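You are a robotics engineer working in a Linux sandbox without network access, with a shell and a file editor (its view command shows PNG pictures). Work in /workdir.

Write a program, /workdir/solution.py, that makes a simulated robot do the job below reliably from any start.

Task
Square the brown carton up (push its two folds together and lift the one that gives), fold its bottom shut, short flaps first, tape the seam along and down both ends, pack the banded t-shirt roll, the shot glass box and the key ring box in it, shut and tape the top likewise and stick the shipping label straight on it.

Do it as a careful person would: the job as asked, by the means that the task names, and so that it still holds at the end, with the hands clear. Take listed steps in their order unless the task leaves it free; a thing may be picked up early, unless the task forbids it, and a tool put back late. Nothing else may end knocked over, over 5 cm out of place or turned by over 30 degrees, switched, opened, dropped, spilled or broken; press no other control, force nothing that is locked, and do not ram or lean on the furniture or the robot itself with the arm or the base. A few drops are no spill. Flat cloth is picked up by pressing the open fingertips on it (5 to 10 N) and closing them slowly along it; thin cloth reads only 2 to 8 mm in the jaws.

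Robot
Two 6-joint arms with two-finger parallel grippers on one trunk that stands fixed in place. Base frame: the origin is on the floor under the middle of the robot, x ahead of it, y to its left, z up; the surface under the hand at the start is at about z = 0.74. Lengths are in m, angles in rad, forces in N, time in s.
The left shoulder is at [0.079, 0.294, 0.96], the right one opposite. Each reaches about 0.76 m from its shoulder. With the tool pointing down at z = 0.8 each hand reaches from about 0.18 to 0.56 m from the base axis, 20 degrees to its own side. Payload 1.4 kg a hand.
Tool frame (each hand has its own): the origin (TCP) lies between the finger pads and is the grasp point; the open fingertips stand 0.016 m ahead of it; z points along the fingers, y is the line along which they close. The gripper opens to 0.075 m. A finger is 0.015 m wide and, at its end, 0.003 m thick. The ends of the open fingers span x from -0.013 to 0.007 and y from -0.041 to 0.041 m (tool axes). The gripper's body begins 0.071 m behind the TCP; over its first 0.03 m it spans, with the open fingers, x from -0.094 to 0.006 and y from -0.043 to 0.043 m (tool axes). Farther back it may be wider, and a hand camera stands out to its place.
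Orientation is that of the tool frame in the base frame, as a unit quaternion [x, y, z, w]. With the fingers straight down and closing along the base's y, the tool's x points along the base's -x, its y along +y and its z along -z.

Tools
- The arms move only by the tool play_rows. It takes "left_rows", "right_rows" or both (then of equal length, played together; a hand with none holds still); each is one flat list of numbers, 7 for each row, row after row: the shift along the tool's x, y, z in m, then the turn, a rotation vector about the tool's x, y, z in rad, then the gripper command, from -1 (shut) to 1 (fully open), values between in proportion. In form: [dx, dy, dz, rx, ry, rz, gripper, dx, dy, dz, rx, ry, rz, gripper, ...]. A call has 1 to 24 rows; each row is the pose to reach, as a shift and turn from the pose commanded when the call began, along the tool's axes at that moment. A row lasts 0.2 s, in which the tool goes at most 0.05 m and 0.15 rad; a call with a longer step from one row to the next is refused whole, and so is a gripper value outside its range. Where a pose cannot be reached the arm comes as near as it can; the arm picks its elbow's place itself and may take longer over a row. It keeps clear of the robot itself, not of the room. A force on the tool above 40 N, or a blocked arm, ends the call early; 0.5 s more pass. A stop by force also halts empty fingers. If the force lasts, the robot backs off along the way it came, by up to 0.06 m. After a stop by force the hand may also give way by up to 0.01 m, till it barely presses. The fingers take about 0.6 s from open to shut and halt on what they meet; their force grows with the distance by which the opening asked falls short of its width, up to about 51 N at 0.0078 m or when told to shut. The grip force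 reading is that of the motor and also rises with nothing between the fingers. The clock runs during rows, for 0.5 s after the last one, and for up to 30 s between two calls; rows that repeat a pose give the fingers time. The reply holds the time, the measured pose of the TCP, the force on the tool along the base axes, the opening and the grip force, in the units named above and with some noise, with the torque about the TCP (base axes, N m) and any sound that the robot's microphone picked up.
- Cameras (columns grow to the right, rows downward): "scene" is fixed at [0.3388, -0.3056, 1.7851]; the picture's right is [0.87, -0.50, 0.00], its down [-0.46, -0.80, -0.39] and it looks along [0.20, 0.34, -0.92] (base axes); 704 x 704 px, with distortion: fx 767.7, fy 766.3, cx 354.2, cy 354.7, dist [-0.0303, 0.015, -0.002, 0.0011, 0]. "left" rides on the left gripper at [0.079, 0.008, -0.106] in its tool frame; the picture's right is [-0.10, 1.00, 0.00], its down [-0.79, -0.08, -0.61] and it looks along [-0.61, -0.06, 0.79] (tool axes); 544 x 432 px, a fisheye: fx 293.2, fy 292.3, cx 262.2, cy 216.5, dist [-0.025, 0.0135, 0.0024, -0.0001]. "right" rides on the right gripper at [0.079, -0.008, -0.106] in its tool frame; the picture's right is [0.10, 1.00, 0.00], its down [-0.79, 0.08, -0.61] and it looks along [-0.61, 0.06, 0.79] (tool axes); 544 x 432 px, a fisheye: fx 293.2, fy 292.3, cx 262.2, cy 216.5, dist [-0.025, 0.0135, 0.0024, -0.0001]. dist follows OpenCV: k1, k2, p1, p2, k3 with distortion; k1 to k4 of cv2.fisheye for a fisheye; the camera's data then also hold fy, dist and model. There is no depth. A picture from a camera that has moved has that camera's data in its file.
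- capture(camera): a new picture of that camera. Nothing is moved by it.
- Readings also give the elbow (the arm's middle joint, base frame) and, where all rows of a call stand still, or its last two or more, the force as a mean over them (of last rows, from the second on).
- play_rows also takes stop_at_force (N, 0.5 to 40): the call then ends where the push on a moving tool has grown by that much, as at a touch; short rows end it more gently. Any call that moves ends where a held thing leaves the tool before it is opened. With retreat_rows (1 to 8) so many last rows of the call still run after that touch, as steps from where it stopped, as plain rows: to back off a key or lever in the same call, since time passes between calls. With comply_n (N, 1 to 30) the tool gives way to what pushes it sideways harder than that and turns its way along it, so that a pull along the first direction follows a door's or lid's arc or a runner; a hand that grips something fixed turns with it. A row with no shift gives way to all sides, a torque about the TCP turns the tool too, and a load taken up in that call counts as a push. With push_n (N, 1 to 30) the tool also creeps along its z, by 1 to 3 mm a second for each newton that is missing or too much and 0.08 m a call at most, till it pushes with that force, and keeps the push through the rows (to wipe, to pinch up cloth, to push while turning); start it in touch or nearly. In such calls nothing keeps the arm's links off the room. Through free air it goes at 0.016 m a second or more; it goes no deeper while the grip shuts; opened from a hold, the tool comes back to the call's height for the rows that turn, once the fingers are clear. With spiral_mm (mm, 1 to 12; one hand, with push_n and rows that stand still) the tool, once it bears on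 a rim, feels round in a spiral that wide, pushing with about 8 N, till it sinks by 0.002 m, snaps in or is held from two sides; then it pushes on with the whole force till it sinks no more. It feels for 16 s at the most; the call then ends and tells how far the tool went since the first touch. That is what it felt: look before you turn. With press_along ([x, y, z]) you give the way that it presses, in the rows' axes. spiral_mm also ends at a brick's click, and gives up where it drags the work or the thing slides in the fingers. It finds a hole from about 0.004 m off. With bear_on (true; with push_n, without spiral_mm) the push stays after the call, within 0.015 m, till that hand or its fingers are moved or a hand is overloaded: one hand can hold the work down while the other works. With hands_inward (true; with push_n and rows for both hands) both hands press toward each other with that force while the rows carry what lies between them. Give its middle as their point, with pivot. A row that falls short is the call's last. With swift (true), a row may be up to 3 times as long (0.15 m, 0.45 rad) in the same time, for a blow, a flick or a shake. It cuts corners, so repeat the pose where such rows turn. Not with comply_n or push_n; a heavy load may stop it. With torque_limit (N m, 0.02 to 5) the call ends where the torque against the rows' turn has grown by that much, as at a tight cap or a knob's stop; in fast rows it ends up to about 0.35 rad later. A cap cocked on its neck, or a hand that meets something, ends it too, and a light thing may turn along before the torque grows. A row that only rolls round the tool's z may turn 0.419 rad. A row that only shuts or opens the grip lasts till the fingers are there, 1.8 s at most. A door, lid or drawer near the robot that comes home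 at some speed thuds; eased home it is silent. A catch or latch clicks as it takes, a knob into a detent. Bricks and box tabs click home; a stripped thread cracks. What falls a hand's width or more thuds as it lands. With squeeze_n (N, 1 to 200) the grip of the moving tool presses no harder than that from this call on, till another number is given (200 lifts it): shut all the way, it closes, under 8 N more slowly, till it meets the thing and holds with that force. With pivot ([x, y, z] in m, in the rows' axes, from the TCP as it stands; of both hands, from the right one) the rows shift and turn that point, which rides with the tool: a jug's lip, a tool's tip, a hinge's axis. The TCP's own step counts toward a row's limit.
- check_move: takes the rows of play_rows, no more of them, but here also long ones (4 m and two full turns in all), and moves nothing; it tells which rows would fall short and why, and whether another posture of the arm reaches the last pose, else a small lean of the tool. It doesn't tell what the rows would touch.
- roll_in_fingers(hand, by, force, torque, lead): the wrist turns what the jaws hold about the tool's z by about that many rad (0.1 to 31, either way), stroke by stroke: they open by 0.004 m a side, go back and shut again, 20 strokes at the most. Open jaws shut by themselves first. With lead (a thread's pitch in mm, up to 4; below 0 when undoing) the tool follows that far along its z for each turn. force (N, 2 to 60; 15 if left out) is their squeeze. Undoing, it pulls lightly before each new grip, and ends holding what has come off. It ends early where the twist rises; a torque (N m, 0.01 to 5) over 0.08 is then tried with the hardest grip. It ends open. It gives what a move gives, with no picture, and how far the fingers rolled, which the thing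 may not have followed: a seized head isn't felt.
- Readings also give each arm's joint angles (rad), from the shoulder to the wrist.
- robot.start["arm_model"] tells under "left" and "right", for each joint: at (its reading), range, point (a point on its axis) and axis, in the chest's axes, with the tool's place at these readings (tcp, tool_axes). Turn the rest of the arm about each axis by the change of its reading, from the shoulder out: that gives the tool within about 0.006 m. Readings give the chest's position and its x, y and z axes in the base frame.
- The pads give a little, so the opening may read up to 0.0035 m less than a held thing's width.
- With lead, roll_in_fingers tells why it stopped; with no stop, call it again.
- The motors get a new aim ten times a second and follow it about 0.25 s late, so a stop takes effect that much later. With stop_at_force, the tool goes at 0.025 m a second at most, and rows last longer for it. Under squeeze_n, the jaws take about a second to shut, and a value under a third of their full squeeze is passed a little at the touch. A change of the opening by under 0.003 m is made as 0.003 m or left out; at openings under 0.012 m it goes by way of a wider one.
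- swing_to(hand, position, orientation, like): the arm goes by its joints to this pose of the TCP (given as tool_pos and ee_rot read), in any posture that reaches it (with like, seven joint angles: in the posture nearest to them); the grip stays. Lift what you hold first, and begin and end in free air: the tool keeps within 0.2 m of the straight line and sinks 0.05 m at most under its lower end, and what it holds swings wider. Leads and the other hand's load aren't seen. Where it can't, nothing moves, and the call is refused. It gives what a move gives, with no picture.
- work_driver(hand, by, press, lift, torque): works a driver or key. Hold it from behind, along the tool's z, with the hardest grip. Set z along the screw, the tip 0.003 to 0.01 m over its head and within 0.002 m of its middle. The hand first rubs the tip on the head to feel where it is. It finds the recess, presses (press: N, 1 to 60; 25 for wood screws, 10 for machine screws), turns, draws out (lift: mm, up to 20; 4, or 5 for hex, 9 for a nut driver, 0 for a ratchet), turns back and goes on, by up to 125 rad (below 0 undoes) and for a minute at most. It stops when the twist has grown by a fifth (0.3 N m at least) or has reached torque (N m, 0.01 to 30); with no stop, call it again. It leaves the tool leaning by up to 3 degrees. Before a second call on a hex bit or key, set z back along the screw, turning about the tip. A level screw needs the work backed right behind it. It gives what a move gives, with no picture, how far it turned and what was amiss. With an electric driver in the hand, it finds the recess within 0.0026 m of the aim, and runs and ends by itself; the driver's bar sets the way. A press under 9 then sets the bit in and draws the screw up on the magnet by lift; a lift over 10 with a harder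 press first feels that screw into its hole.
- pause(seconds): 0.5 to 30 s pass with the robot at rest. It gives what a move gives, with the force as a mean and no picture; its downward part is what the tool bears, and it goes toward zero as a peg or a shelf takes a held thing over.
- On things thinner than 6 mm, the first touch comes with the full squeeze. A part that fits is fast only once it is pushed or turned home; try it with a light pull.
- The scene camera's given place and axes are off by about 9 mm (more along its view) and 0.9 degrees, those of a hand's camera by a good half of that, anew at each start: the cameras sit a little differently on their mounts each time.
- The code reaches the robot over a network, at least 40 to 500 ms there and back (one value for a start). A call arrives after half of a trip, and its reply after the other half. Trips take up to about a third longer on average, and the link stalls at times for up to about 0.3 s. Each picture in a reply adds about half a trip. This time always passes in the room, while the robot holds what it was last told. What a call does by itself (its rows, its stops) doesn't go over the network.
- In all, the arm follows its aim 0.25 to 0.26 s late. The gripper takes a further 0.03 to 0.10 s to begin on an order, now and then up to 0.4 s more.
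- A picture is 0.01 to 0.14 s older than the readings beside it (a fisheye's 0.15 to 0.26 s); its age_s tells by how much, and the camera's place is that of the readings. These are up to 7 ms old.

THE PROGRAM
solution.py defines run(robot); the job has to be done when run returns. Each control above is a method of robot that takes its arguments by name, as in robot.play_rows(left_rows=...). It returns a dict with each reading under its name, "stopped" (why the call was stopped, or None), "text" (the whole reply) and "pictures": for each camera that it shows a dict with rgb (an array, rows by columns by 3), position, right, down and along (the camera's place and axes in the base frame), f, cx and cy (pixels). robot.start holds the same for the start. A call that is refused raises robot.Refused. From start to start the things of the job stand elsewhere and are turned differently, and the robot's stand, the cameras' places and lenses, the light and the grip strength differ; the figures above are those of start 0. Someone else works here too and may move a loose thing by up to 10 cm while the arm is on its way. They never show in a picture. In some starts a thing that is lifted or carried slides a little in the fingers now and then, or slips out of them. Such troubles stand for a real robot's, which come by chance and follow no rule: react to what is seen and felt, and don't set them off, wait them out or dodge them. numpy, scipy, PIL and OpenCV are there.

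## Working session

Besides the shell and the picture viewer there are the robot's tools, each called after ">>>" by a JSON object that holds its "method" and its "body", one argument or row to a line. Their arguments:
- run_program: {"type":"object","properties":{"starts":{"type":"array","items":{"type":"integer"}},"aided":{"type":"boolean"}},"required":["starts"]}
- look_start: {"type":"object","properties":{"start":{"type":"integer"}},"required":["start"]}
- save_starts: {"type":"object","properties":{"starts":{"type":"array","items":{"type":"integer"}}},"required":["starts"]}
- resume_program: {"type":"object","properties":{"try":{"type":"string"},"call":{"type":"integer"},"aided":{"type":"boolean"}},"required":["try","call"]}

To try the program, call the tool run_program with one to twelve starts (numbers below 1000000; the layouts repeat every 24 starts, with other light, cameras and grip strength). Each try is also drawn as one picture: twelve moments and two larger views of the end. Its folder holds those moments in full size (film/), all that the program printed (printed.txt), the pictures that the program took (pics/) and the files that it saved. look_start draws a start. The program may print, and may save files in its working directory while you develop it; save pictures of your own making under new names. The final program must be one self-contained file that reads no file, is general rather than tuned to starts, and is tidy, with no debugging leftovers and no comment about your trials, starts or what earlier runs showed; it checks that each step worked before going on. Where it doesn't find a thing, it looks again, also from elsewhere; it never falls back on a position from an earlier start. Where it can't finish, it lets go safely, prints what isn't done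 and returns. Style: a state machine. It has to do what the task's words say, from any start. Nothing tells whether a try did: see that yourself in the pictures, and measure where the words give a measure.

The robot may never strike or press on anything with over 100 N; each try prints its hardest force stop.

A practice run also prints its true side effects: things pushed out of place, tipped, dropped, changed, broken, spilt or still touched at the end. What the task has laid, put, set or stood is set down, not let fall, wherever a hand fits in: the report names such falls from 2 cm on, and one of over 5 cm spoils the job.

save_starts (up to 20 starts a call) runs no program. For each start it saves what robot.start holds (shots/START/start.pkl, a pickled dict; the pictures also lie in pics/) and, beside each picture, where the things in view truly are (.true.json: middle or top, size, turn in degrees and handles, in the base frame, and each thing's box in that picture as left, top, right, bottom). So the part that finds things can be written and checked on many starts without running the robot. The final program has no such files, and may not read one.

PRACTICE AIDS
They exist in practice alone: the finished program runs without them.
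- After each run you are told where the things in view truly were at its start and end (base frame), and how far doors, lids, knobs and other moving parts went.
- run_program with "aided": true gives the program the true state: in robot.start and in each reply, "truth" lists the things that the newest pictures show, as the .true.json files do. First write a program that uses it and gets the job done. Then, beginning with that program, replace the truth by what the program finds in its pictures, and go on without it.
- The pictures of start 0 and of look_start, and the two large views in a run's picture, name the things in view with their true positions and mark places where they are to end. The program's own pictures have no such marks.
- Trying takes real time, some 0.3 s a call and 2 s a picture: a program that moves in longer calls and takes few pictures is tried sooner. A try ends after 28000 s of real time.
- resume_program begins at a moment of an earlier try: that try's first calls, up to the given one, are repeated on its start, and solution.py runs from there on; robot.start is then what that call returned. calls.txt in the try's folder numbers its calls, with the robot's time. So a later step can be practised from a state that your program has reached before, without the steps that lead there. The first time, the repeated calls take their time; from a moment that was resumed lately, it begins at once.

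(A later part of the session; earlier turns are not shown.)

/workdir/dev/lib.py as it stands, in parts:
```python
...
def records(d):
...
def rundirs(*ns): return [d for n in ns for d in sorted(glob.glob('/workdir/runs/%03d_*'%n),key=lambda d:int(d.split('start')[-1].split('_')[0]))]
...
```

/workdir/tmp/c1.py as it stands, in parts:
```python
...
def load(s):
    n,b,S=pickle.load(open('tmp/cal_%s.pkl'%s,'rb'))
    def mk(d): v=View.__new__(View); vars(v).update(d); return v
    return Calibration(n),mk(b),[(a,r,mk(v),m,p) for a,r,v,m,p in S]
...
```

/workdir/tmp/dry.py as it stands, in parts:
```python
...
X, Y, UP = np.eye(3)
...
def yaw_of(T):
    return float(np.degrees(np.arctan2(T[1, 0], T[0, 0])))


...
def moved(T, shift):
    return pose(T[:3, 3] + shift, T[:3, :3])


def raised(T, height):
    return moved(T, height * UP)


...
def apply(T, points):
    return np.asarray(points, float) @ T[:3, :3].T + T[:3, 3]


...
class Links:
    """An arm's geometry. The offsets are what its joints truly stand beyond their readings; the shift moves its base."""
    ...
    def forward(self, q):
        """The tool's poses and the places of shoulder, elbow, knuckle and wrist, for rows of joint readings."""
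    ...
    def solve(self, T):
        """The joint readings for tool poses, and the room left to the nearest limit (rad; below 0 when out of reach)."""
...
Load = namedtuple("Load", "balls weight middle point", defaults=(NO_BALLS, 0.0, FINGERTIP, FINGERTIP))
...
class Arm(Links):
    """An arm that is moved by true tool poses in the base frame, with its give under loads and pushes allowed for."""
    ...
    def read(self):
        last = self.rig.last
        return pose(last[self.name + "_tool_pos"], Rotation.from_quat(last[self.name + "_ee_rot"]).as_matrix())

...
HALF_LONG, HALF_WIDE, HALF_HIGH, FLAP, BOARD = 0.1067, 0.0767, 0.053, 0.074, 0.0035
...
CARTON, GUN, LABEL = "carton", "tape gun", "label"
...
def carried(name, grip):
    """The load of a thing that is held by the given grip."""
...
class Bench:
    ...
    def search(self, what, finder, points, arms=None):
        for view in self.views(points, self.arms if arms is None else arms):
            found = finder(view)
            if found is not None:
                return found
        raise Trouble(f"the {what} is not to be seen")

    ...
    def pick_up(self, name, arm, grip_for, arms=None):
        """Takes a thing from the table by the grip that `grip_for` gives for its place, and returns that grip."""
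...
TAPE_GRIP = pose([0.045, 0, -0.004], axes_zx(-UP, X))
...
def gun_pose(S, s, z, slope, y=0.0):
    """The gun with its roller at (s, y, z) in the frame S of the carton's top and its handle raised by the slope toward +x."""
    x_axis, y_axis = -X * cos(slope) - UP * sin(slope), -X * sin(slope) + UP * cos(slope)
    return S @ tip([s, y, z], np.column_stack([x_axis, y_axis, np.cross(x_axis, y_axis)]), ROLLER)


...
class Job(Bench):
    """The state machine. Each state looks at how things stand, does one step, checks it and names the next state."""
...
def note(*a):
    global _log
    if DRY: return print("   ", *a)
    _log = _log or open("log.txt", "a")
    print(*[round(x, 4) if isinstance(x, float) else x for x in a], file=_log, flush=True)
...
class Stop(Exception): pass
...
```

View /workdir/tmp/a.png

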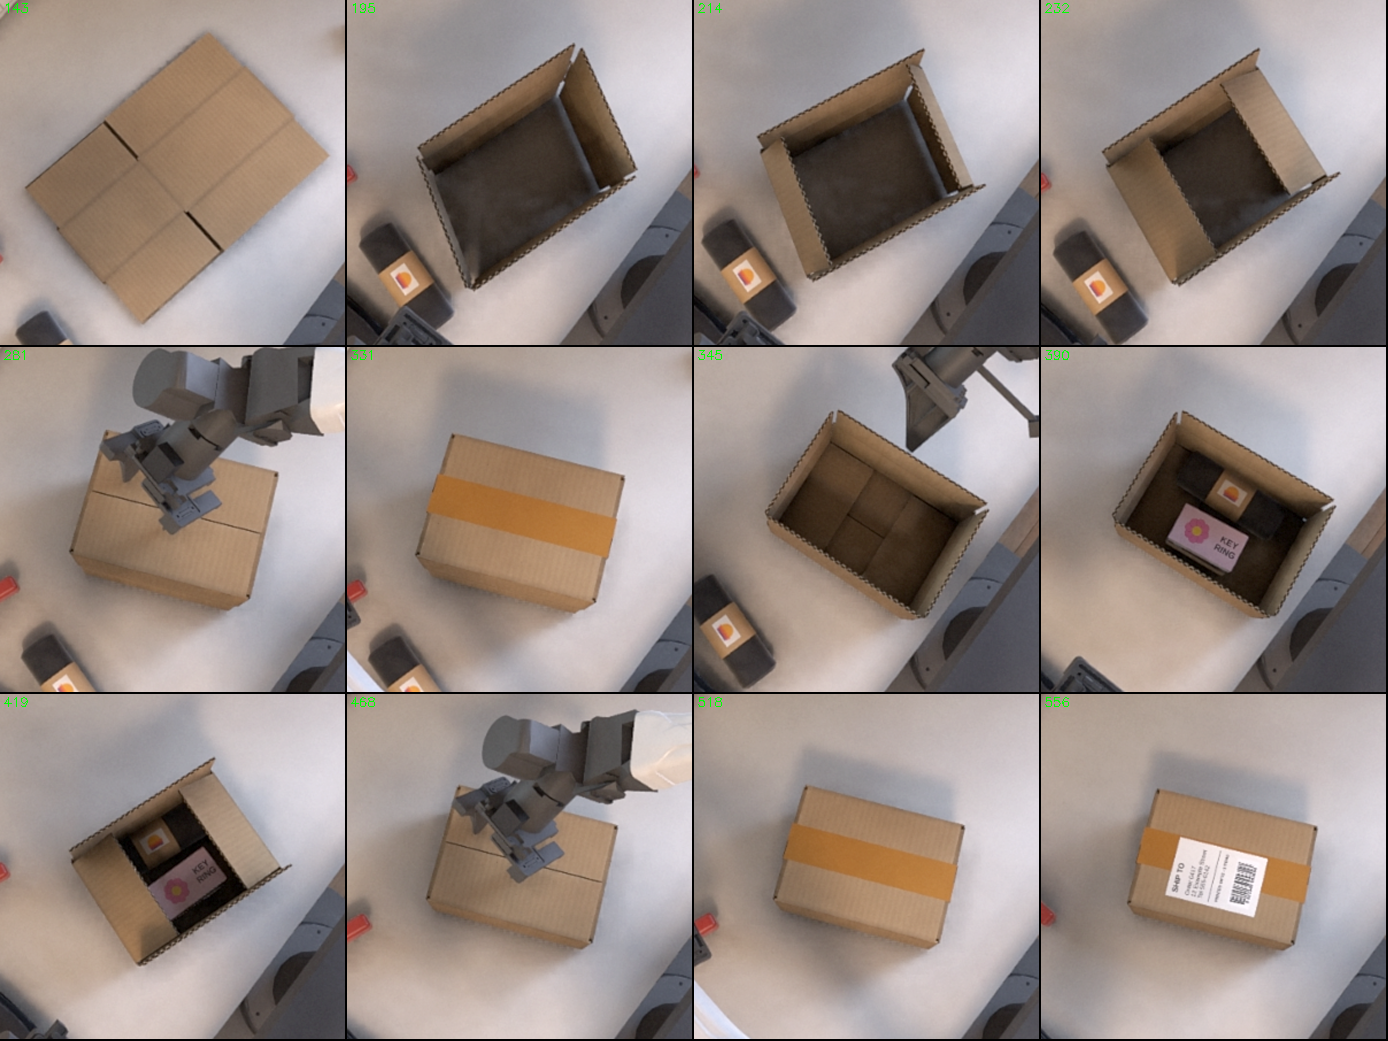

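```bash
cd /workdir; cat > tmp/t3.py <<'E'
exec(open('dev/lib.py').read())
import re
for d in rundirs(84):
    q={}; out=[]
    log=open(d+'/log.txt').read(); bad={int(x) for x in re.findall(r'#(\d+) left hand out of reach',log)}
    for l in open(d+'/moves.txt'):
        w=l.split(); n=int(w[0][1:]); h=w[3]; a=np.array(re.search(r'q \[(.*?)\]',l).group(1).split(),float); q[h]=a[[0,1,3,4,5,6]] if len(a)==7 else a
        if w[1]=='tape' and h=='l' and w[2]=='1656' :
            out.append((n,n in bad,l))
    print(d[-7:],[(n,b) for n,b,_ in out])
E
python3 tmp/t3.py; grep "^#4\(7[4-6]\|8[5-9]\|9[01]\) \|^#43[5-9] \|^#42[1-3] " runs/084_start8/moves.txt | cut -c1-170; grep "#490\|#532" runs/084_start8/calls.txt | cut -c1-400; grep "find_carton" runs/084_start8/log.txt | tail -9 | cut -c1-120; cat x/a3.py | head -40
```

```text
_start0 [(274, False), (320, False), (373, False)]
_start3 [(260, False), (308, False), (354, False), (407, False), (590, False)]
_start5 [(252, False), (298, False), (344, False), (527, False), (580, False)]
_start7 [(282, False), (335, False)]
_start8 [(254, False), (438, False), (490, True), (532, True)]
start12 [(295, False), (482, False)]
#421 shut_long 1620 l 3 at [363  15 862] F [-3  2  0] q [ 0.8   0.26  0.    2.24 -0.09  1.59 -0.53] gap 0.0
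#421 shut_long 1620 r 3 at [459  19 855] F [ 2  0 13] q [ 0.56  0.61  0.    1.66  0.22  1.02 -0.64] gap 0.0694
#422 shut_long 1621 l 2 at [361  15 911] F [ 1  2 -3] q [ 0.8   0.14  0.    2.14  0.13  1.59 -0.53] gap 0.0
#423 shut_long 1623 l 12 at [ 287  298 1001] F [ 0  0 -2] q [ 0.   -0.22  0.    1.94  1.19  1.54 -0.03] gap 0.0
#435 tape 1649 l 5 at [ 300   12 1065] F [-3  2 -5] q [ 0.64 -0.39  0.    2.59 -0.58  1.04 -0.09] gap 0.0218
#436 tape 1650 l 7 at [ 299   10 1042] F [-1  2  4] q [ 0.64 -0.32  0.    2.67 -0.75  1.03 -0.1 ] gap 0.0218
#437 tape 1654 l 10 at [262 -64 988] F [-1  1 -1] q [ 0.97 -0.    0.    2.68 -1.05  1.36 -0.1 ] gap 0.0218
#438 tape 1656 l 8 at [282 -53 988] F [-6 -1 -4] q [ 0.86  0.02  0.    2.67 -1.07  1.24 -0.09] gap 0.0218
#474 shut_long 1621 l 2 at [364  15 911] F [ 0  1 -2] q [ 0.79  0.15  0.    2.13  0.14  1.59 -0.54] gap 0.0
#475 shut_long 1623 l 14 at [ 287  297 1003] F [-2 -2 -1] q [-0.   -0.23  0.    1.94  1.18  1.53 -0.03] gap 0.0
#487 tape 1649 l 5 at [ 311   -2 1063] F [-1  2 -3] q [ 0.67 -0.31  0.    2.55 -0.61  1.09 -0.09] gap 0.0218
#488 tape 1650 l 7 at [ 312   -2 1042] F [0 0 2] q [ 0.67 -0.25  0.    2.63 -0.78  1.1  -0.09] gap 0.0218
#489 tape 1654 l 10 at [276 -78 987] F [ 0  1 -2] q [ 0.97  0.07  0.    2.61 -1.06  1.39 -0.09] gap 0.0218
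#490 tape 1656 l 8 at [296 -66 987] F [-5  0 -4] q [ 0.89  0.08  0.    2.6  -1.06  1.32 -0.1 ] gap 0.0218
#491 tape None l 2 at [289 -69 987] F [ 2  0 -7] q [ 0.9   0.08  0.    2.6  -1.06  1.3  -0.07] gap 0.0218
  #463 scene find_carton true: c [0.429 0.016 0.792] yaw 24.6 up 1.00 shear -1 flaps [90. 90. 90. 90.]
  #466 scene find_carton true: c [0.429 0.015 0.792] yaw 24.3 up 1.00 shear -1 flaps [90. 90. 90. 90.]
  #476 scene find_carton true: c [0.441 0.006 0.792] yaw 26.3 up 1.00 shear -1 flaps [90. 90. 90. 90.]
  #477 scene find_carton true: c [0.441 0.006 0.792] yaw 26.3 up 1.00 shear -1 flaps [90. 90. 90. 90.]
  #503 scene find_carton true: c [0.445 0.009 0.792] yaw 26.2 up 1.00 shear -1 flaps [90. 90. 90. 90.]
  #504 scene find_carton true: c [0.445 0.009 0.792] yaw 26.2 up 1.00 shear -1 flaps [90. 90. 90. 90.]
  #508 scene find_carton true: c [0.445 0.008 0.792] yaw 26.1 up 1.00 shear -1 flaps [90. 90. 90. 90.]
  #518 scene find_carton true: c [0.456 0.    0.792] yaw 28.0 up 1.00 shear -1 flaps [90. 90. 90. 90.]
  #519 scene find_carton true: c [0.456 0.    0.792] yaw 28.0 up 1.00 shear -1 flaps [90. 90. 90. 90.]
def tape(self):
    left, right, S = self.left, self.right, raised(self.carton.frame, HALF_HIGH)
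    grip = self.pick_up(GUN, left, lambda place: TAPE_GRIP, [left])
    gun = lambda s, z, slope, y=0.0: gun_pose(S, s, z, slope, y) @ grip
    self.travel(left, gun(-0.03, 0.045, 85, 0.11))
    note("right sent", right.sent.tolist(), "read", right.read.tolist(), "left sent", left.sent.tolist(), "S", S.tolist())
    for s in (-0.15, -0.12, -0.09, -0.06):
        for z in (0.07, 0.035, 0.0, -0.04):
            way = [gun(s, z, 94, 0.08), gun(s, z, 94, -0.1)]
            rows = []
            for T in way:
                D = inv(left.sent) @ left.aim(T, ORIGIN); rows += [*D[:3, 3], *Rotation.from_matrix(D[:3, :3]).as_rotvec(), -1]
            out = self.rig.robot._r.check_move(left_rows=[float(v) for v in rows])
            note("probe", s, z, json.dumps([left.aim(T, ORIGIN).tolist() for T in way]), "|", out["text"].replace("\n", " ")[:330])
    raise Stop()
Job.tape = tape
```

```bash
cd /workdir; cat > tmp/t3.py <<'E'
exec(open('dev/lib.py').read())
import re
class A(Links):
    aim=Arm.aim
def mk(v):
    a=A(v['side']); a.offsets,a.base=v['offsets'],v['base']; a.load=Load(); return a
def seg(p,a,b):
    t=np.clip((p-a)@(b-a)/((b-a)@(b-a)),0,1); return np.linalg.norm(p-a-t*(b-a)),t
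def dist(Ls,Rs):
    N=Links(-1.0); _,(sh,el,kn,wr)=N.forward(N.solve(Rs)[0])
    return [(round(d,3),round(t,2)) for d,t in (seg(apply(Ls,p),el,kn) for p in ([0,0,0],[0.085,0,-0.11],[-0.044,0,-0.085]))],[round(np.linalg.norm(Ls[:3,3]-p),3) for p in (kn,wr)]
if __name__=='__main__':
  for d in rundirs(84):
    log=open(d+'/log.txt').read()
    for f in sorted(glob.glob(d+'/ck_*_tape.pkl')):
        ck=pickle.load(open(f,'rb')); L=mk(ck['arms'][0]); L.load=carried(GUN,TAPE_GRIP); S=raised(ck['job']['carton'][1],HALF_HIGH)
        m=re.search(r'== tape #%d .*?roller off \[(.*?)\]'%ck['n'],log,re.S)
        if not m: continue
        off=np.array(m.group(1).split(),float)/1000
        o=[dist(L.aim(moved(gun_pose(S,s,z,94)@TAPE_GRIP,-off),f_*S[:3,0]+u*UP),ck['arms'][1]['sent']) for s,z,f_,u in ((-0.11,-0.041,4,0),(-0.115,-0.016,5,1.5),(-0.115,0.004,4.06,1.09))]
        print(d[-7:],ck['n'],S[:2,3],round(yaw_of(S),1),[(float(x[0][0][0]),float(x[0][0][1]),float(x[1][0])) for x in o], [float(v[0]) for v in o[0][0]])
E
python3 tmp/t3.py
```

```text
_start0 261 [0.428 0.006] 24.0 [(0.088, 0.73, 0.111), (0.098, 0.68, 0.127), (0.103, 0.64, 0.138)] [0.088, 0.204, 0.18]
_start0 307 [0.438 0.004] 24.0 [(0.086, 0.73, 0.11), (0.097, 0.68, 0.127), (0.103, 0.64, 0.137)] [0.086, 0.202, 0.178]
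_start0 360 [0.445 0.001] 25.2 [(0.081, 0.73, 0.106), (0.092, 0.68, 0.123), (0.098, 0.64, 0.134)] [0.081, 0.199, 0.173]
_start3 247 [0.424 0.006] 26.3 [(0.093, 0.68, 0.123), (0.101, 0.64, 0.136), (0.106, 0.6, 0.147)] [0.093, 0.214, 0.184]
_start3 295 [0.428 0.002] 26.6 [(0.085, 0.69, 0.116), (0.094, 0.64, 0.13), (0.099, 0.6, 0.141)] [0.085, 0.207, 0.175]
_start3 341 [ 0.433 -0.001] 27.1 [(0.086, 0.68, 0.118), (0.094, 0.63, 0.132), (0.099, 0.59, 0.143)] [0.086, 0.209, 0.176]
_start3 394 [ 0.442 -0.003] 27.2 [(0.085, 0.67, 0.119), (0.094, 0.62, 0.134), (0.1, 0.58, 0.145)] [0.085, 0.207, 0.175]
_start3 577 [0.431 0.014] 25.2 [(0.094, 0.73, 0.115), (0.094, 0.65, 0.129), (0.097, 0.6, 0.14)] [0.094, 0.212, 0.182]
_start5 239 [0.426 0.008] 24.7 [(0.097, 0.72, 0.121), (0.109, 0.66, 0.138), (0.114, 0.62, 0.149)] [0.097, 0.209, 0.191]
_start5 285 [0.434 0.007] 24.6 [(0.095, 0.72, 0.119), (0.108, 0.67, 0.137), (0.114, 0.63, 0.148)] [0.095, 0.206, 0.189]
_start5 331 [0.442 0.008] 24.9 [(0.096, 0.71, 0.121), (0.11, 0.66, 0.14), (0.115, 0.62, 0.15)] [0.096, 0.207, 0.19]
_start5 514 [0.428 0.015] 24.6 [(0.1, 0.74, 0.119), (0.102, 0.65, 0.135), (0.105, 0.6, 0.146)] [0.1, 0.211, 0.19]
_start5 567 [0.436 0.008] 25.4 [(0.087, 0.77, 0.105), (0.091, 0.68, 0.122), (0.095, 0.63, 0.134)] [0.087, 0.199, 0.178]
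_start7 269 [0.432 0.012] 23.8 [(0.103, 0.67, 0.132), (0.117, 0.62, 0.151), (0.123, 0.58, 0.162)] [0.103, 0.207, 0.197]
_start7 322 [0.437 0.008] 24.4 [(0.098, 0.68, 0.127), (0.114, 0.63, 0.148), (0.12, 0.59, 0.159)] [0.098, 0.203, 0.193]
_start8 241 [0.433 0.009] 25.5 [(0.072, 0.83, 0.084), (0.078, 0.78, 0.096), (0.084, 0.74, 0.107)] [0.072, 0.194, 0.161]
_start8 425 [0.429 0.015] 24.4 [(0.08, 0.88, 0.086), (0.079, 0.79, 0.096), (0.082, 0.74, 0.106)] [0.08, 0.2, 0.167]
_start8 477 [0.441 0.006] 26.3 [(0.063, 0.89, 0.069), (0.063, 0.8, 0.081), (0.067, 0.75, 0.092)] [0.063, 0.186, 0.15]
_start8 519 [0.456 0.   ] 28.0 [(0.075, 0.87, 0.081), (0.074, 0.79, 0.092), (0.078, 0.73, 0.103)] [0.075, 0.198, 0.161]
start12 282 [0.426 0.012] 24.7 [(0.089, 0.76, 0.107), (0.099, 0.71, 0.123), (0.104, 0.67, 0.134)] [0.089, 0.206, 0.181]
start12 469 [0.427 0.015] 24.3 [(0.09, 0.81, 0.102), (0.091, 0.72, 0.116), (0.094, 0.67, 0.126)] [0.09, 0.206, 0.178]
```

```bash
cd /workdir; grep "^#33[4-9] \|^#34[0-9] \|^#28[2-7] " runs/084_start7/moves.txt | cut -c1-170; sed -n '/^== tape #322/,$p' runs/084_start7/log.txt | grep -v "edge\|roller" | cut -c1-150 | head -30;  grep -c blocked runs/08*/log.txt
```

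```text
#282 tape 1656 l 8 at [ 287  -50 1058] F [-4  0 -6] q [ 0.94 -0.3   0.    2.52 -0.7   1.33 -0.12] gap 0.0218
#284 tape 1659 l 5 at [ 289  -52 1090] F [-10   1 -10] q [ 0.95 -0.34  0.    2.44 -0.6   1.35 -0.11] gap 0.0218
#285 tape 1668 l 1 at [ 290  -51 1093] F [-5 -5 -8] q [ 0.94 -0.35  0.    2.43 -0.59  1.34 -0.11] gap 0.0218
#286 tape 1668 l 1 at [ 290  -52 1098] F [-4 -2 -8] q [ 0.94 -0.35  0.    2.42 -0.56  1.35 -0.11] gap 0.0218
#287 tape 1668 l 1 at [ 291  -52 1102] F [-3 -2 -9] q [ 0.94 -0.35  0.    2.4  -0.54  1.34 -0.11] gap 0.0218
#334 tape 1654 l 10 at [ 268  -66 1063] F [ 0  1 -2] q [ 1.06 -0.3   0.    2.51 -0.69  1.47 -0.12] gap 0.0218
#335 tape 1656 l 8 at [ 290  -55 1060] F [-7  0 -4] q [ 0.95 -0.28  0.    2.51 -0.71  1.35 -0.13] gap 0.0218
#337 tape 1659 l 5 at [ 291  -57 1091] F [-3 -2 -9] q [ 0.96 -0.32  0.    2.43 -0.61  1.37 -0.13] gap 0.0218
#338 tape 1668 l 1 at [ 283  -53 1055] F [ 0  0 -2] q [ 0.96 -0.31  0.    2.44 -0.49  1.35 -0.11] gap 0.0218
#339 tape None l 1 at [ 288  -57 1081] F [ 1 -2 -6] q [ 0.96 -0.32  0.    2.43 -0.57  1.36 -0.13] gap 0.0218
#340 tape None l 4 at [ 289  -36 1139] F [ 2 -2 -7] q [ 0.92 -0.44  0.    2.38 -0.5   1.34 -0.15] gap 0.0218
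#341 tape None r 5 at [ 480   40 1011] F [6 2 3] q [ 0.53  0.42  0.    1.48  0.33  0.9  -0.6 ] gap 0.0696
#342 tape None r 5 at [ 481   39 1011] F [1 2 0] q [ 0.53  0.42  0.    1.48  0.33  0.9  -0.6 ] gap 0.0696
#343 tape None r 8 at [ 467    2 1123] F [ 1  1 -3] q [ 0.44  0.17  0.    1.57  0.22  0.75 -0.61] gap 0.0696
#344 tape None r 15 at [ 331 -286  987] F [3 0 1] q [-0.1  -0.3   0.    2.1   0.85  1.32 -0.02] gap 0.0696
#345 tape None l 20 at [562 290 843] F [-1  0 -3] q [ 0.08  0.8   0.    1.23  0.93  1.47 -1.72] gap 0.0218
#346 tape None l 4 at [565 287 796] F [-9  1 -2] q [ 0.09  0.88  0.    1.28  0.81  1.47 -1.71] gap 0.0218
#347 tape None l 2 at [562 282 784] F [ 1  0 -1] q [ 0.09  0.9   0.    1.29  0.8   1.45 -1.71] gap 0.0218
#348 tape None l 5 at [564 283 786] F [ 0  0 -1] q [ 0.09  0.9   0.    1.28  0.8   1.45 -1.71] gap 0.0598
#349 tape None l 2 at [560 287 851] F [-2  1 -3] q [ 0.08  0.79  0.    1.21  0.98  1.45 -1.72] gap 0.0598
== tape #322 t=664
  #324 left still_there tape gun 0.89 [4.1 0.  0. ]
top -0.0014
   >> #335 heard: rip
   >> #337 heard: rip
   >> #338 heard: snap
   >> #338 stopped in row 1 (left hand): the arm was blocked; the commanded pose is now the measured one
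** TROUBLE tape #338 stopped in row 1 (left hand): the arm was blocked; the commanded pose is now the measured one ['tape:1668', 'move:403', 'go:497']
== close #349 t=717
  #350 scene find_carton true: c [0.442 0.012 0.866] yaw 23.8 up 1.00 shear 0 flaps [90. 90. 90. 90.]
  #351 scene find_carton true: c [0.442 0.012 0.866] yaw 23.8 up 1.00 shear 0 flaps [90. 90. 90. 90.]
== shut_long #351 t=717
  #353 scene find_thing tape gun [0.555 0.235 0.769] yaw 79.2 (0.5s)
  #354 scene find_carton true: c [0.442 0.012 0.866] yaw 23.7 up 1.00 shear 0 flaps [90. 90. 90. 90.]
  check shut #360 c [0.442 0.012 0.866] yaw 23.8 up 1.00 shear 0 flaps [90. 90. 90. 90.] 
  #364 scene find_carton true: c [0.442 0.012 0.866] yaw 23.8 up 1.00 shear 0 flaps [90. 90. 90. 90.]
  #365 scene find_carton true: c [0.442 0.012 0.866] yaw 23.8 up 1.00 shear 0 flaps [90. 90. 90. 90.]
== tape #365 t=746
  #367 left still_there tape gun 0.89 [ 5.8 -0.4  0.2]
** TROUBLE tape #369 the tape gun is not in the jaws ['tape:1630', 'pick_up:1051']
== close #375 t=766
  #377 scene find_carton true: c [0.442 0.012 0.866] yaw 23.8 up 1.00 shear 0 flaps [90. 90. 90. 90.]
  #378 scene find_carton true: c [0.442 0.012 0.866] yaw 23.8 up 1.00 shear 0 flaps [90. 90. 90. 90.]
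== shut_long #378 t=769
  #380 scene find_thing tape gun [0.557 0.234 0.769] yaw 79.8 (0.4s)
  #381 scene find_carton true: c [0.442 0.012 0.866] yaw 23.8 up 1.00 shear 0 flaps [90. 90. 90. 90.]
  check shut #387 c [0.442 0.012 0.866] yaw 23.8 up 1.00 shear 0 flaps [90. 90. 90. 90.] 
  #391 scene find_carton true: c [0.442 0.012 0.866] yaw 23.8 up 1.00 shear 0 flaps [90. 90. 90. 90.]
  #392 scene find_carton true: c [0.442 0.012 0.866] yaw 23.8 up 1.00 shear 0 flaps [90. 90. 90. 90.]
== tape #392 t=795
runs/080_start14/log.txt:0
runs/081_start14/log.txt:0
runs/082_start0/log.txt:0
runs/082_start1/log.txt:0
runs/082_start2/log.txt:0
runs/082_start4/log.txt:0
runs/082_start6/log.txt:0
runs/082_start8/log.txt:0
runs/083_start0/log.txt:0
runs/084_start0/log.txt:0
runs/084_start12/log.txt:0
runs/084_start3/log.txt:0
runs/084_start5/log.txt:0
runs/084_start7/log.txt:2
runs/084_start8/log.txt:0
```

```bash
cd /workdir; grep "^#36[6-9] \|^#370 \|^#27[0-4] \|^#30[0-5] " runs/084_start7/moves.txt | cut -c1-170; python3 - <<'E'
exec(open('dev/lib.py').read())
R=records(rundirs(84)[3]); 
for r in R:
    if r['kind']=='view' and r['n'] in (271,324,367,394,353,380): t=r['T'].get('red tape gun'); print(r['n'],t and (t['centre'],t['handles'],t['yaw'],t['size']))
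E
dev/pic 84:7 3 1.4 271 275 277 324 367 394
```

```text
#270 tape 1630 l 16 at [539 313 832] F [-3  0  0] q [ 0.06  0.8   0.    1.27  0.99  1.55 -1.75] gap 0.06
#272 tape 1630 l 4 at [540 312 769] F [-2  0  1] q [ 0.07  0.91  0.    1.35  0.81  1.55 -1.75] gap 0.06
#273 tape 1630 l 5 at [540 312 768] F [1 0 1] q [ 0.07  0.9   0.    1.36  0.8   1.56 -1.75] gap 0.0218
#274 tape 1630 l 3 at [540 314 822] F [ 0  0 -6] q [ 0.07  0.83  0.    1.27  0.97  1.56 -1.76] gap 0.0218
#300 tape None r 4 at [ 402 -145 1006] F [-2  2 -4] q [ 0.21  0.12  0.    1.68  0.96  0.86 -1.  ] gap 0.0696
#301 tape None r 13 at [ 305 -297 1000] F [1 0 0] q [ 0.   -0.22  0.    1.93  1.12  1.55  0.02] gap 0.0696
#302 tape None l 22 at [538 311 817] F [-4  0 -4] q [ 0.07  0.82  0.    1.3   0.94  1.54 -1.75] gap 0.0218
#303 tape None l 4 at [541 311 772] F [-3  0 -3] q [ 0.07  0.9   0.    1.35  0.81  1.55 -1.75] gap 0.0218
#304 tape None l 2 at [540 312 769] F [ 3 -1  1] q [ 0.07  0.9   0.    1.36  0.8   1.56 -1.75] gap 0.0218
#305 tape None l 5 at [541 312 769] F [0 0 2] q [ 0.07  0.9   0.    1.36  0.79  1.56 -1.75] gap 0.0598
#366 tape 1630 l 15 at [587 259 863] F [-3  0  0] q [ 0.14  0.92  0.    0.94  1.09  1.47 -1.63] gap 0.0595
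#368 tape 1630 l 4 at [594 252 804] F [-3  0  2] q [ 0.15  1.01  0.    1.01  0.94  1.47 -1.63] gap 0.0595
#369 tape 1630 l 5 at [594 253 801] F [0 0 0] q [ 0.15  1.01  0.    1.01  0.93  1.47 -1.63] gap 0.0
#370 tape None l 2 at [620 234 837] F [ 6 -2 -1] q [ 0.15  1.    0.    0.9   0.94  1.4  -1.59] gap 0.0
271 ([0.534, 0.36, 0.769], [[0.534, 0.265, 0.769]], 79.0, [0.307, 0.125, 0.058])
324 ([0.532, 0.36, 0.769], [[0.531, 0.264, 0.769]], 79.0, [0.307, 0.125, 0.058])
353 None
367 ([0.558, 0.327, 0.769], [[0.559, 0.232, 0.769]], 80.0, [0.307, 0.125, 0.058])
380 None
394 ([0.558, 0.327, 0.769], [[0.561, 0.232, 0.769]], 81.0, [0.307, 0.125, 0.058])
```

View /workdir/tmp/a.png

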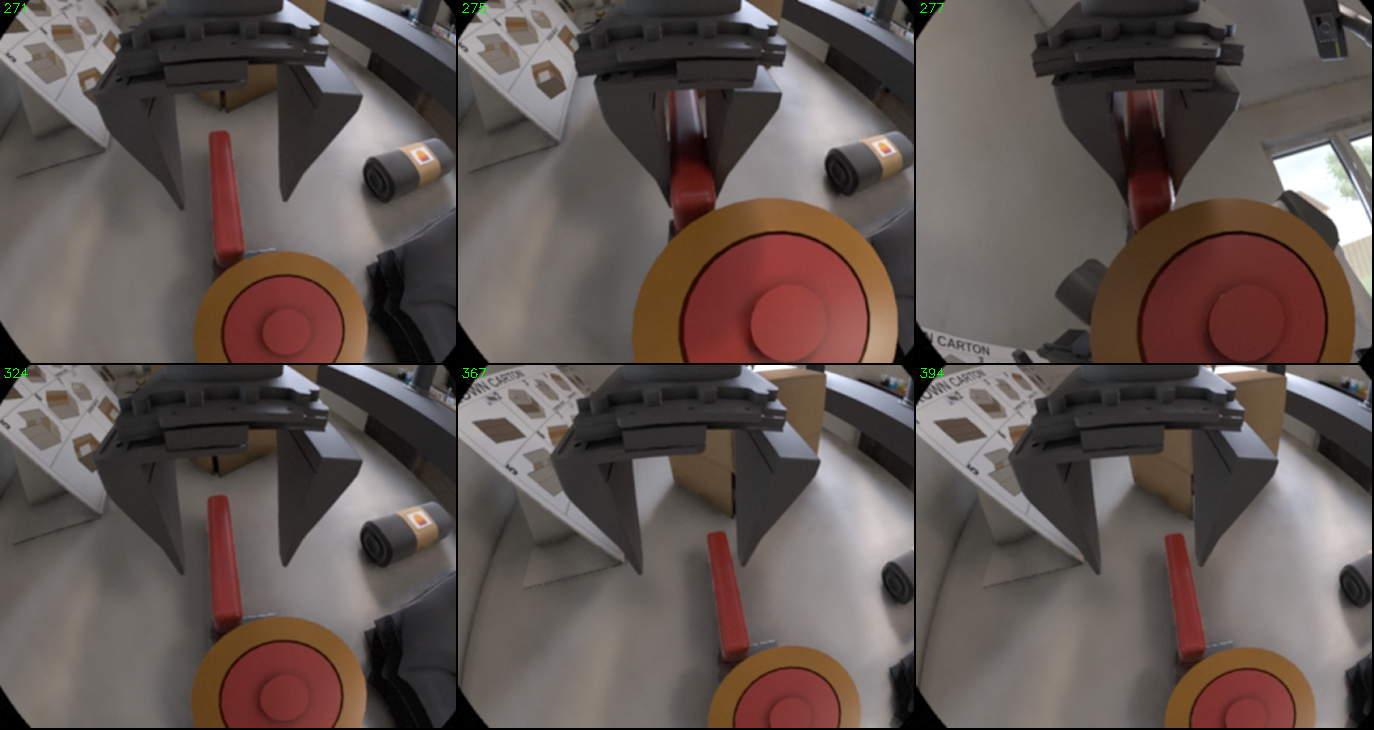

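```bash
cd /workdir; cat > x/a4.py <<'E'
def tape(self):
    left, right, S = self.left, self.right, raised(self.carton.frame, HALF_HIGH)
    R = self.rig.robot
    def show(tag):
        note(tag, "t=%.1f" % self.rig.last["time"], *[(a.name, (1000 * (a.read - a.sent)[:3, 3]).round(1), np.round(self.rig.last[a.name + "_force"]), a.opening) for a in self.arms], self.rig.last.get("stopped"))
    def swing(a, T):
        try:
            self.rig.last = R.swing_to(hand=a.name, position=T[:3, 3].tolist(), orientation=Rotation.from_matrix(T[:3, :3]).as_quat().tolist(), like=list(self.rig.last[a.name + "_joint angles"]))
            a.sent = T
        except R.Refused as e: note("refused", e)
    grip = self.pick_up(GUN, left, lambda place: TAPE_GRIP, [left]); show("held")
    swing(right, right.sent); show("swung right")
    swing(left, left.sent); show("swung left")
    ls, rs = left.sent, right.sent
    self.rig.last = R.play_rows(left_rows=[0, 0, 0.02, 0, 0, 0, -1, 0, 0, 0.04, 0, 0, 0, -1, 0, 0, 0.06, 0, 0, 0, -1, 0, 0, 0.08, 0, 0, 0, -1], stop_at_force=2); show("stop")
    self.rig.last = R.pause(seconds=1); show("pause")
    swing(left, ls); show("swung left")
    swing(right, rs); show("swung right")
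    self.rig.last = R.play_rows(right_rows=[0, 0, 0, 0, 0, 0, 0.87] * 2); show("still")
    self.rig.last = R.play_rows(left_rows=[0, 0, 0, 0, 0, 0, -1] * 2); show("still")
    raise Stop()
Job.tape = tape
E
dev/build 84:7:269 x/a4.py
```

```text
resume 084_start7 call 269 ck_0269_tape.pkl
```

>>> {"method": "resume_program", "body": {
  "try": "084_start7",
  "call": 269,
  "aided": true
}}

```text
start 7: the program ran to its end; ended at 587 s after 13 calls; force stops 0; side effects: carton back bottom is still touched; carton front bottom is still touched; tape gun is still touched; picture: runs/085_start7/film.png
truly, at the start (base frame, m): banded t-shirt roll middle [0.28, 0.068, 0.76], turned 82.0 degrees; brown carton inside top [0.467, 0.06, 0.818], turned -90.0 degrees; shot glass box middle [0.346, -0.31, 0.762], turned -91.0 degrees; key ring box middle [0.303, -0.128, 0.753], turned -100.0 degrees; shipping label middle [0.492, -0.28, 0.815], turned -103.0 degrees; brown carton left bottom flap middle [0.426, 0.09, 0.748], turned to 0.0 degrees (shut 90.0, open 0.0); brown carton front bottom flap middle [0.422, 0.06, 0.742], turned to 0.0 degrees (shut 90.0, open 0.0); brown carton back bottom flap middle [0.422, -0.09, 0.751], turned to 0.0 degrees (shut 90.0, open 0.0); brown carton left wall middle [0.511, 0.09, 0.748], turned to 2.0 degrees (shut 90.0, open 0.0); label feeder middle [0.517, -0.286, 0.777], turned -103.0 degrees; brown carton back wall middle [0.511, -0.09, 0.751], turned to 178.0 degrees (shut 90.0, open 0.0); silicone wrap middle [0.422, -0.415, 0.772], turned -90.0 degrees; red tape gun middle [0.557, 0.26, 0.769], turned 4.0 degrees; brown carton left top flap middle [0.596, 0.089, 0.748], turned to 0.0 degrees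 (shut 90.0, open 0.0); folded printed t-shirt middle [0.338, 0.466, 0.792], turned -90.0 degrees; brown carton front top flap middle [0.6, 0.059, 0.742], turned to 0.0 degrees (shut 90.0, open 0.0)
truly, at the end (base frame, m): brown carton middle [0.403, 0.082, 0.866], turned -156.0 degrees; banded t-shirt roll middle [0.302, 0.299, 0.76], turned -179.0 degrees; brown carton inside top [0.435, 0.012, 0.911], turned -156.0 degrees; shot glass box middle [0.281, -0.32, 0.762], turned -15.0 degrees; key ring box middle [0.304, -0.419, 0.753], turned -180.0 degrees; shipping label middle [0.493, -0.28, 0.815], turned -104.0 degrees; brown carton left bottom flap middle [0.497, 0.04, 0.913], turned to 90.0 degrees (shut 90.0, open 0.0); brown carton back bottom flap middle [0.45, -0.024, 0.917], turned to 90.3 degrees (shut 90.0, open 0.0); brown carton front bottom flap middle [0.419, 0.047, 0.917], turned to 90.3 degrees (shut 90.0, open 0.0); red tape gun middle [0.529, 0.36, 0.815], turned 78.0 degrees; brown carton right bottom flap middle [0.372, -0.017, 0.913], turned to 90.0 degrees (shut 90.0, open 0.0); brown carton back wall middle [0.466, -0.059, 0.866], turned to 90.5 degrees (shut 90.0, open 0.0); brown carton left wall middle [0.532, 0.055, 0.866], turned to 89.5 degrees (shut 90.0, open 0.0); brown carton right wall middle [0.337, -0.033, 0.866], turned to 89.5 degrees (shut 90.0, open 0.0); brown carton left top flap middle [0.532, 0.055, 0.781], turned to 0.0 degrees (shut 90.0, open 0.0); brown carton back top flap middle [0.465, -0.058, 0.778], turned to 1.1 degrees (shut 90.0, open 0.0)
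truly, parts that move: brown carton left bottom flap turns from 90 (shut) to 0 (open) degrees: 0 at the start, 0 to 93.8 on the way, 90 at the end; brown carton front bottom flap turns from 90 (shut) to 0 (open) degrees: 0 at the start, -7.5 to 90.3 on the way, 90.3 at the end; brown carton back bottom flap turns from 90 (shut) to 0 (open) degrees: 0 at the start, -9.2 to 90.3 on the way, 90.3 at the end; brown carton left wall turns from 90 (shut) to 0 (open) degrees: 2 at the start, 2 to 135 on the way, 89.5 at the end; brown carton back wall turns from 90 (shut) to 0 (open) degrees: 178 at the start, 45 to 178 on the way, 90.5 at the end; brown carton left top flap turns from 90 (shut) to 0 (open) degrees: 0 at the start, 0 to 0 on the way, 0 at the end; brown carton front top flap turns from 90 (shut) to 0 (open) degrees: 0 at the start, -0.5 to 1.9 on the way, -0 at the end; brown carton back top flap turns from 90 (shut) to 0 (open) degrees: 0 at the start, -1.5 to 1.7 on the way, 1.1 at the end
```

```bash
cd /workdir; cut -c1-220 $(dev/last)/log.txt
```

```text
== tape #269 t=568
  #271 left still_there tape gun 0.9 [ 4.3 -0.   0.2]
held t=577.6 ('left', array([ -6.4,  -6.7, -18.2]), array([ 0., -1., -5.]), 0.0218) ('right', array([38.1, 35.1, 70.8]), array([ 0., -1., 13.]), 0.0696) None
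swung right t=578.5 ('left', array([ -6.2,  -7. , -18.5]), array([ 1.,  0., -5.]), 0.0218) ('right', array([38.2, 34.8, 70.8]), array([-1.,  0., 13.]), 0.0696) None
swung left t=579.5 ('left', array([ -6.2,  -7. , -18.5]), array([ 0.,  0., -6.]), 0.0218) ('right', array([38.2, 34.8, 70.8]), array([ 0.,  0., 14.]), 0.0696) None
   >> #277 stopped in row 1 (left hand): the force on the tool changed by as much as was asked; the commanded pose now lies on the row's line
stop t=580.6 ('left', array([-10.1, -13.3, -29.5]), array([ 1., -0., -4.]), 0.0218) ('right', array([47.2, 45.6, 89.2]), array([-1.,  0.,  2.]), 0.0696) stopped in row 1 (left hand): the force on the tool changed by as m
pause t=582.3 ('left', array([-10.1, -13.3, -29.6]), array([ 1., -0., -3.]), 0.0218) ('right', array([47.2, 45.6, 89.3]), array([-1.,  0.,  2.]), 0.0696) None
swung left t=583.2 ('left', array([ -8.7,  -8.1, -23. ]), array([ 3.,  0., -6.]), 0.0218) ('right', array([47.2, 45.6, 89.3]), array([-1., -1.,  2.]), 0.0696) None
swung right t=584.2 ('left', array([ -8.8,  -7.4, -23.3]), array([ 1.,  0., -5.]), 0.0218) ('right', array([39.2, 35.9, 70.9]), array([-2.,  0., 12.]), 0.0696) None
still t=585.3 ('left', array([ -8.7,  -7.6, -23.2]), array([ 0., -0., -6.]), 0.0218) ('right', array([38.6, 36.5, 70.8]), array([ 0.,  0., 14.]), 0.0696) None
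still t=586.4 ('left', array([ -8.6,  -7.6, -23.1]), array([ 0.,  0., -6.]), 0.0218) ('right', array([38.6, 36.5, 70.8]), array([-1.,  0., 12.]), 0.0696) None
== END tape #282 t=586
```

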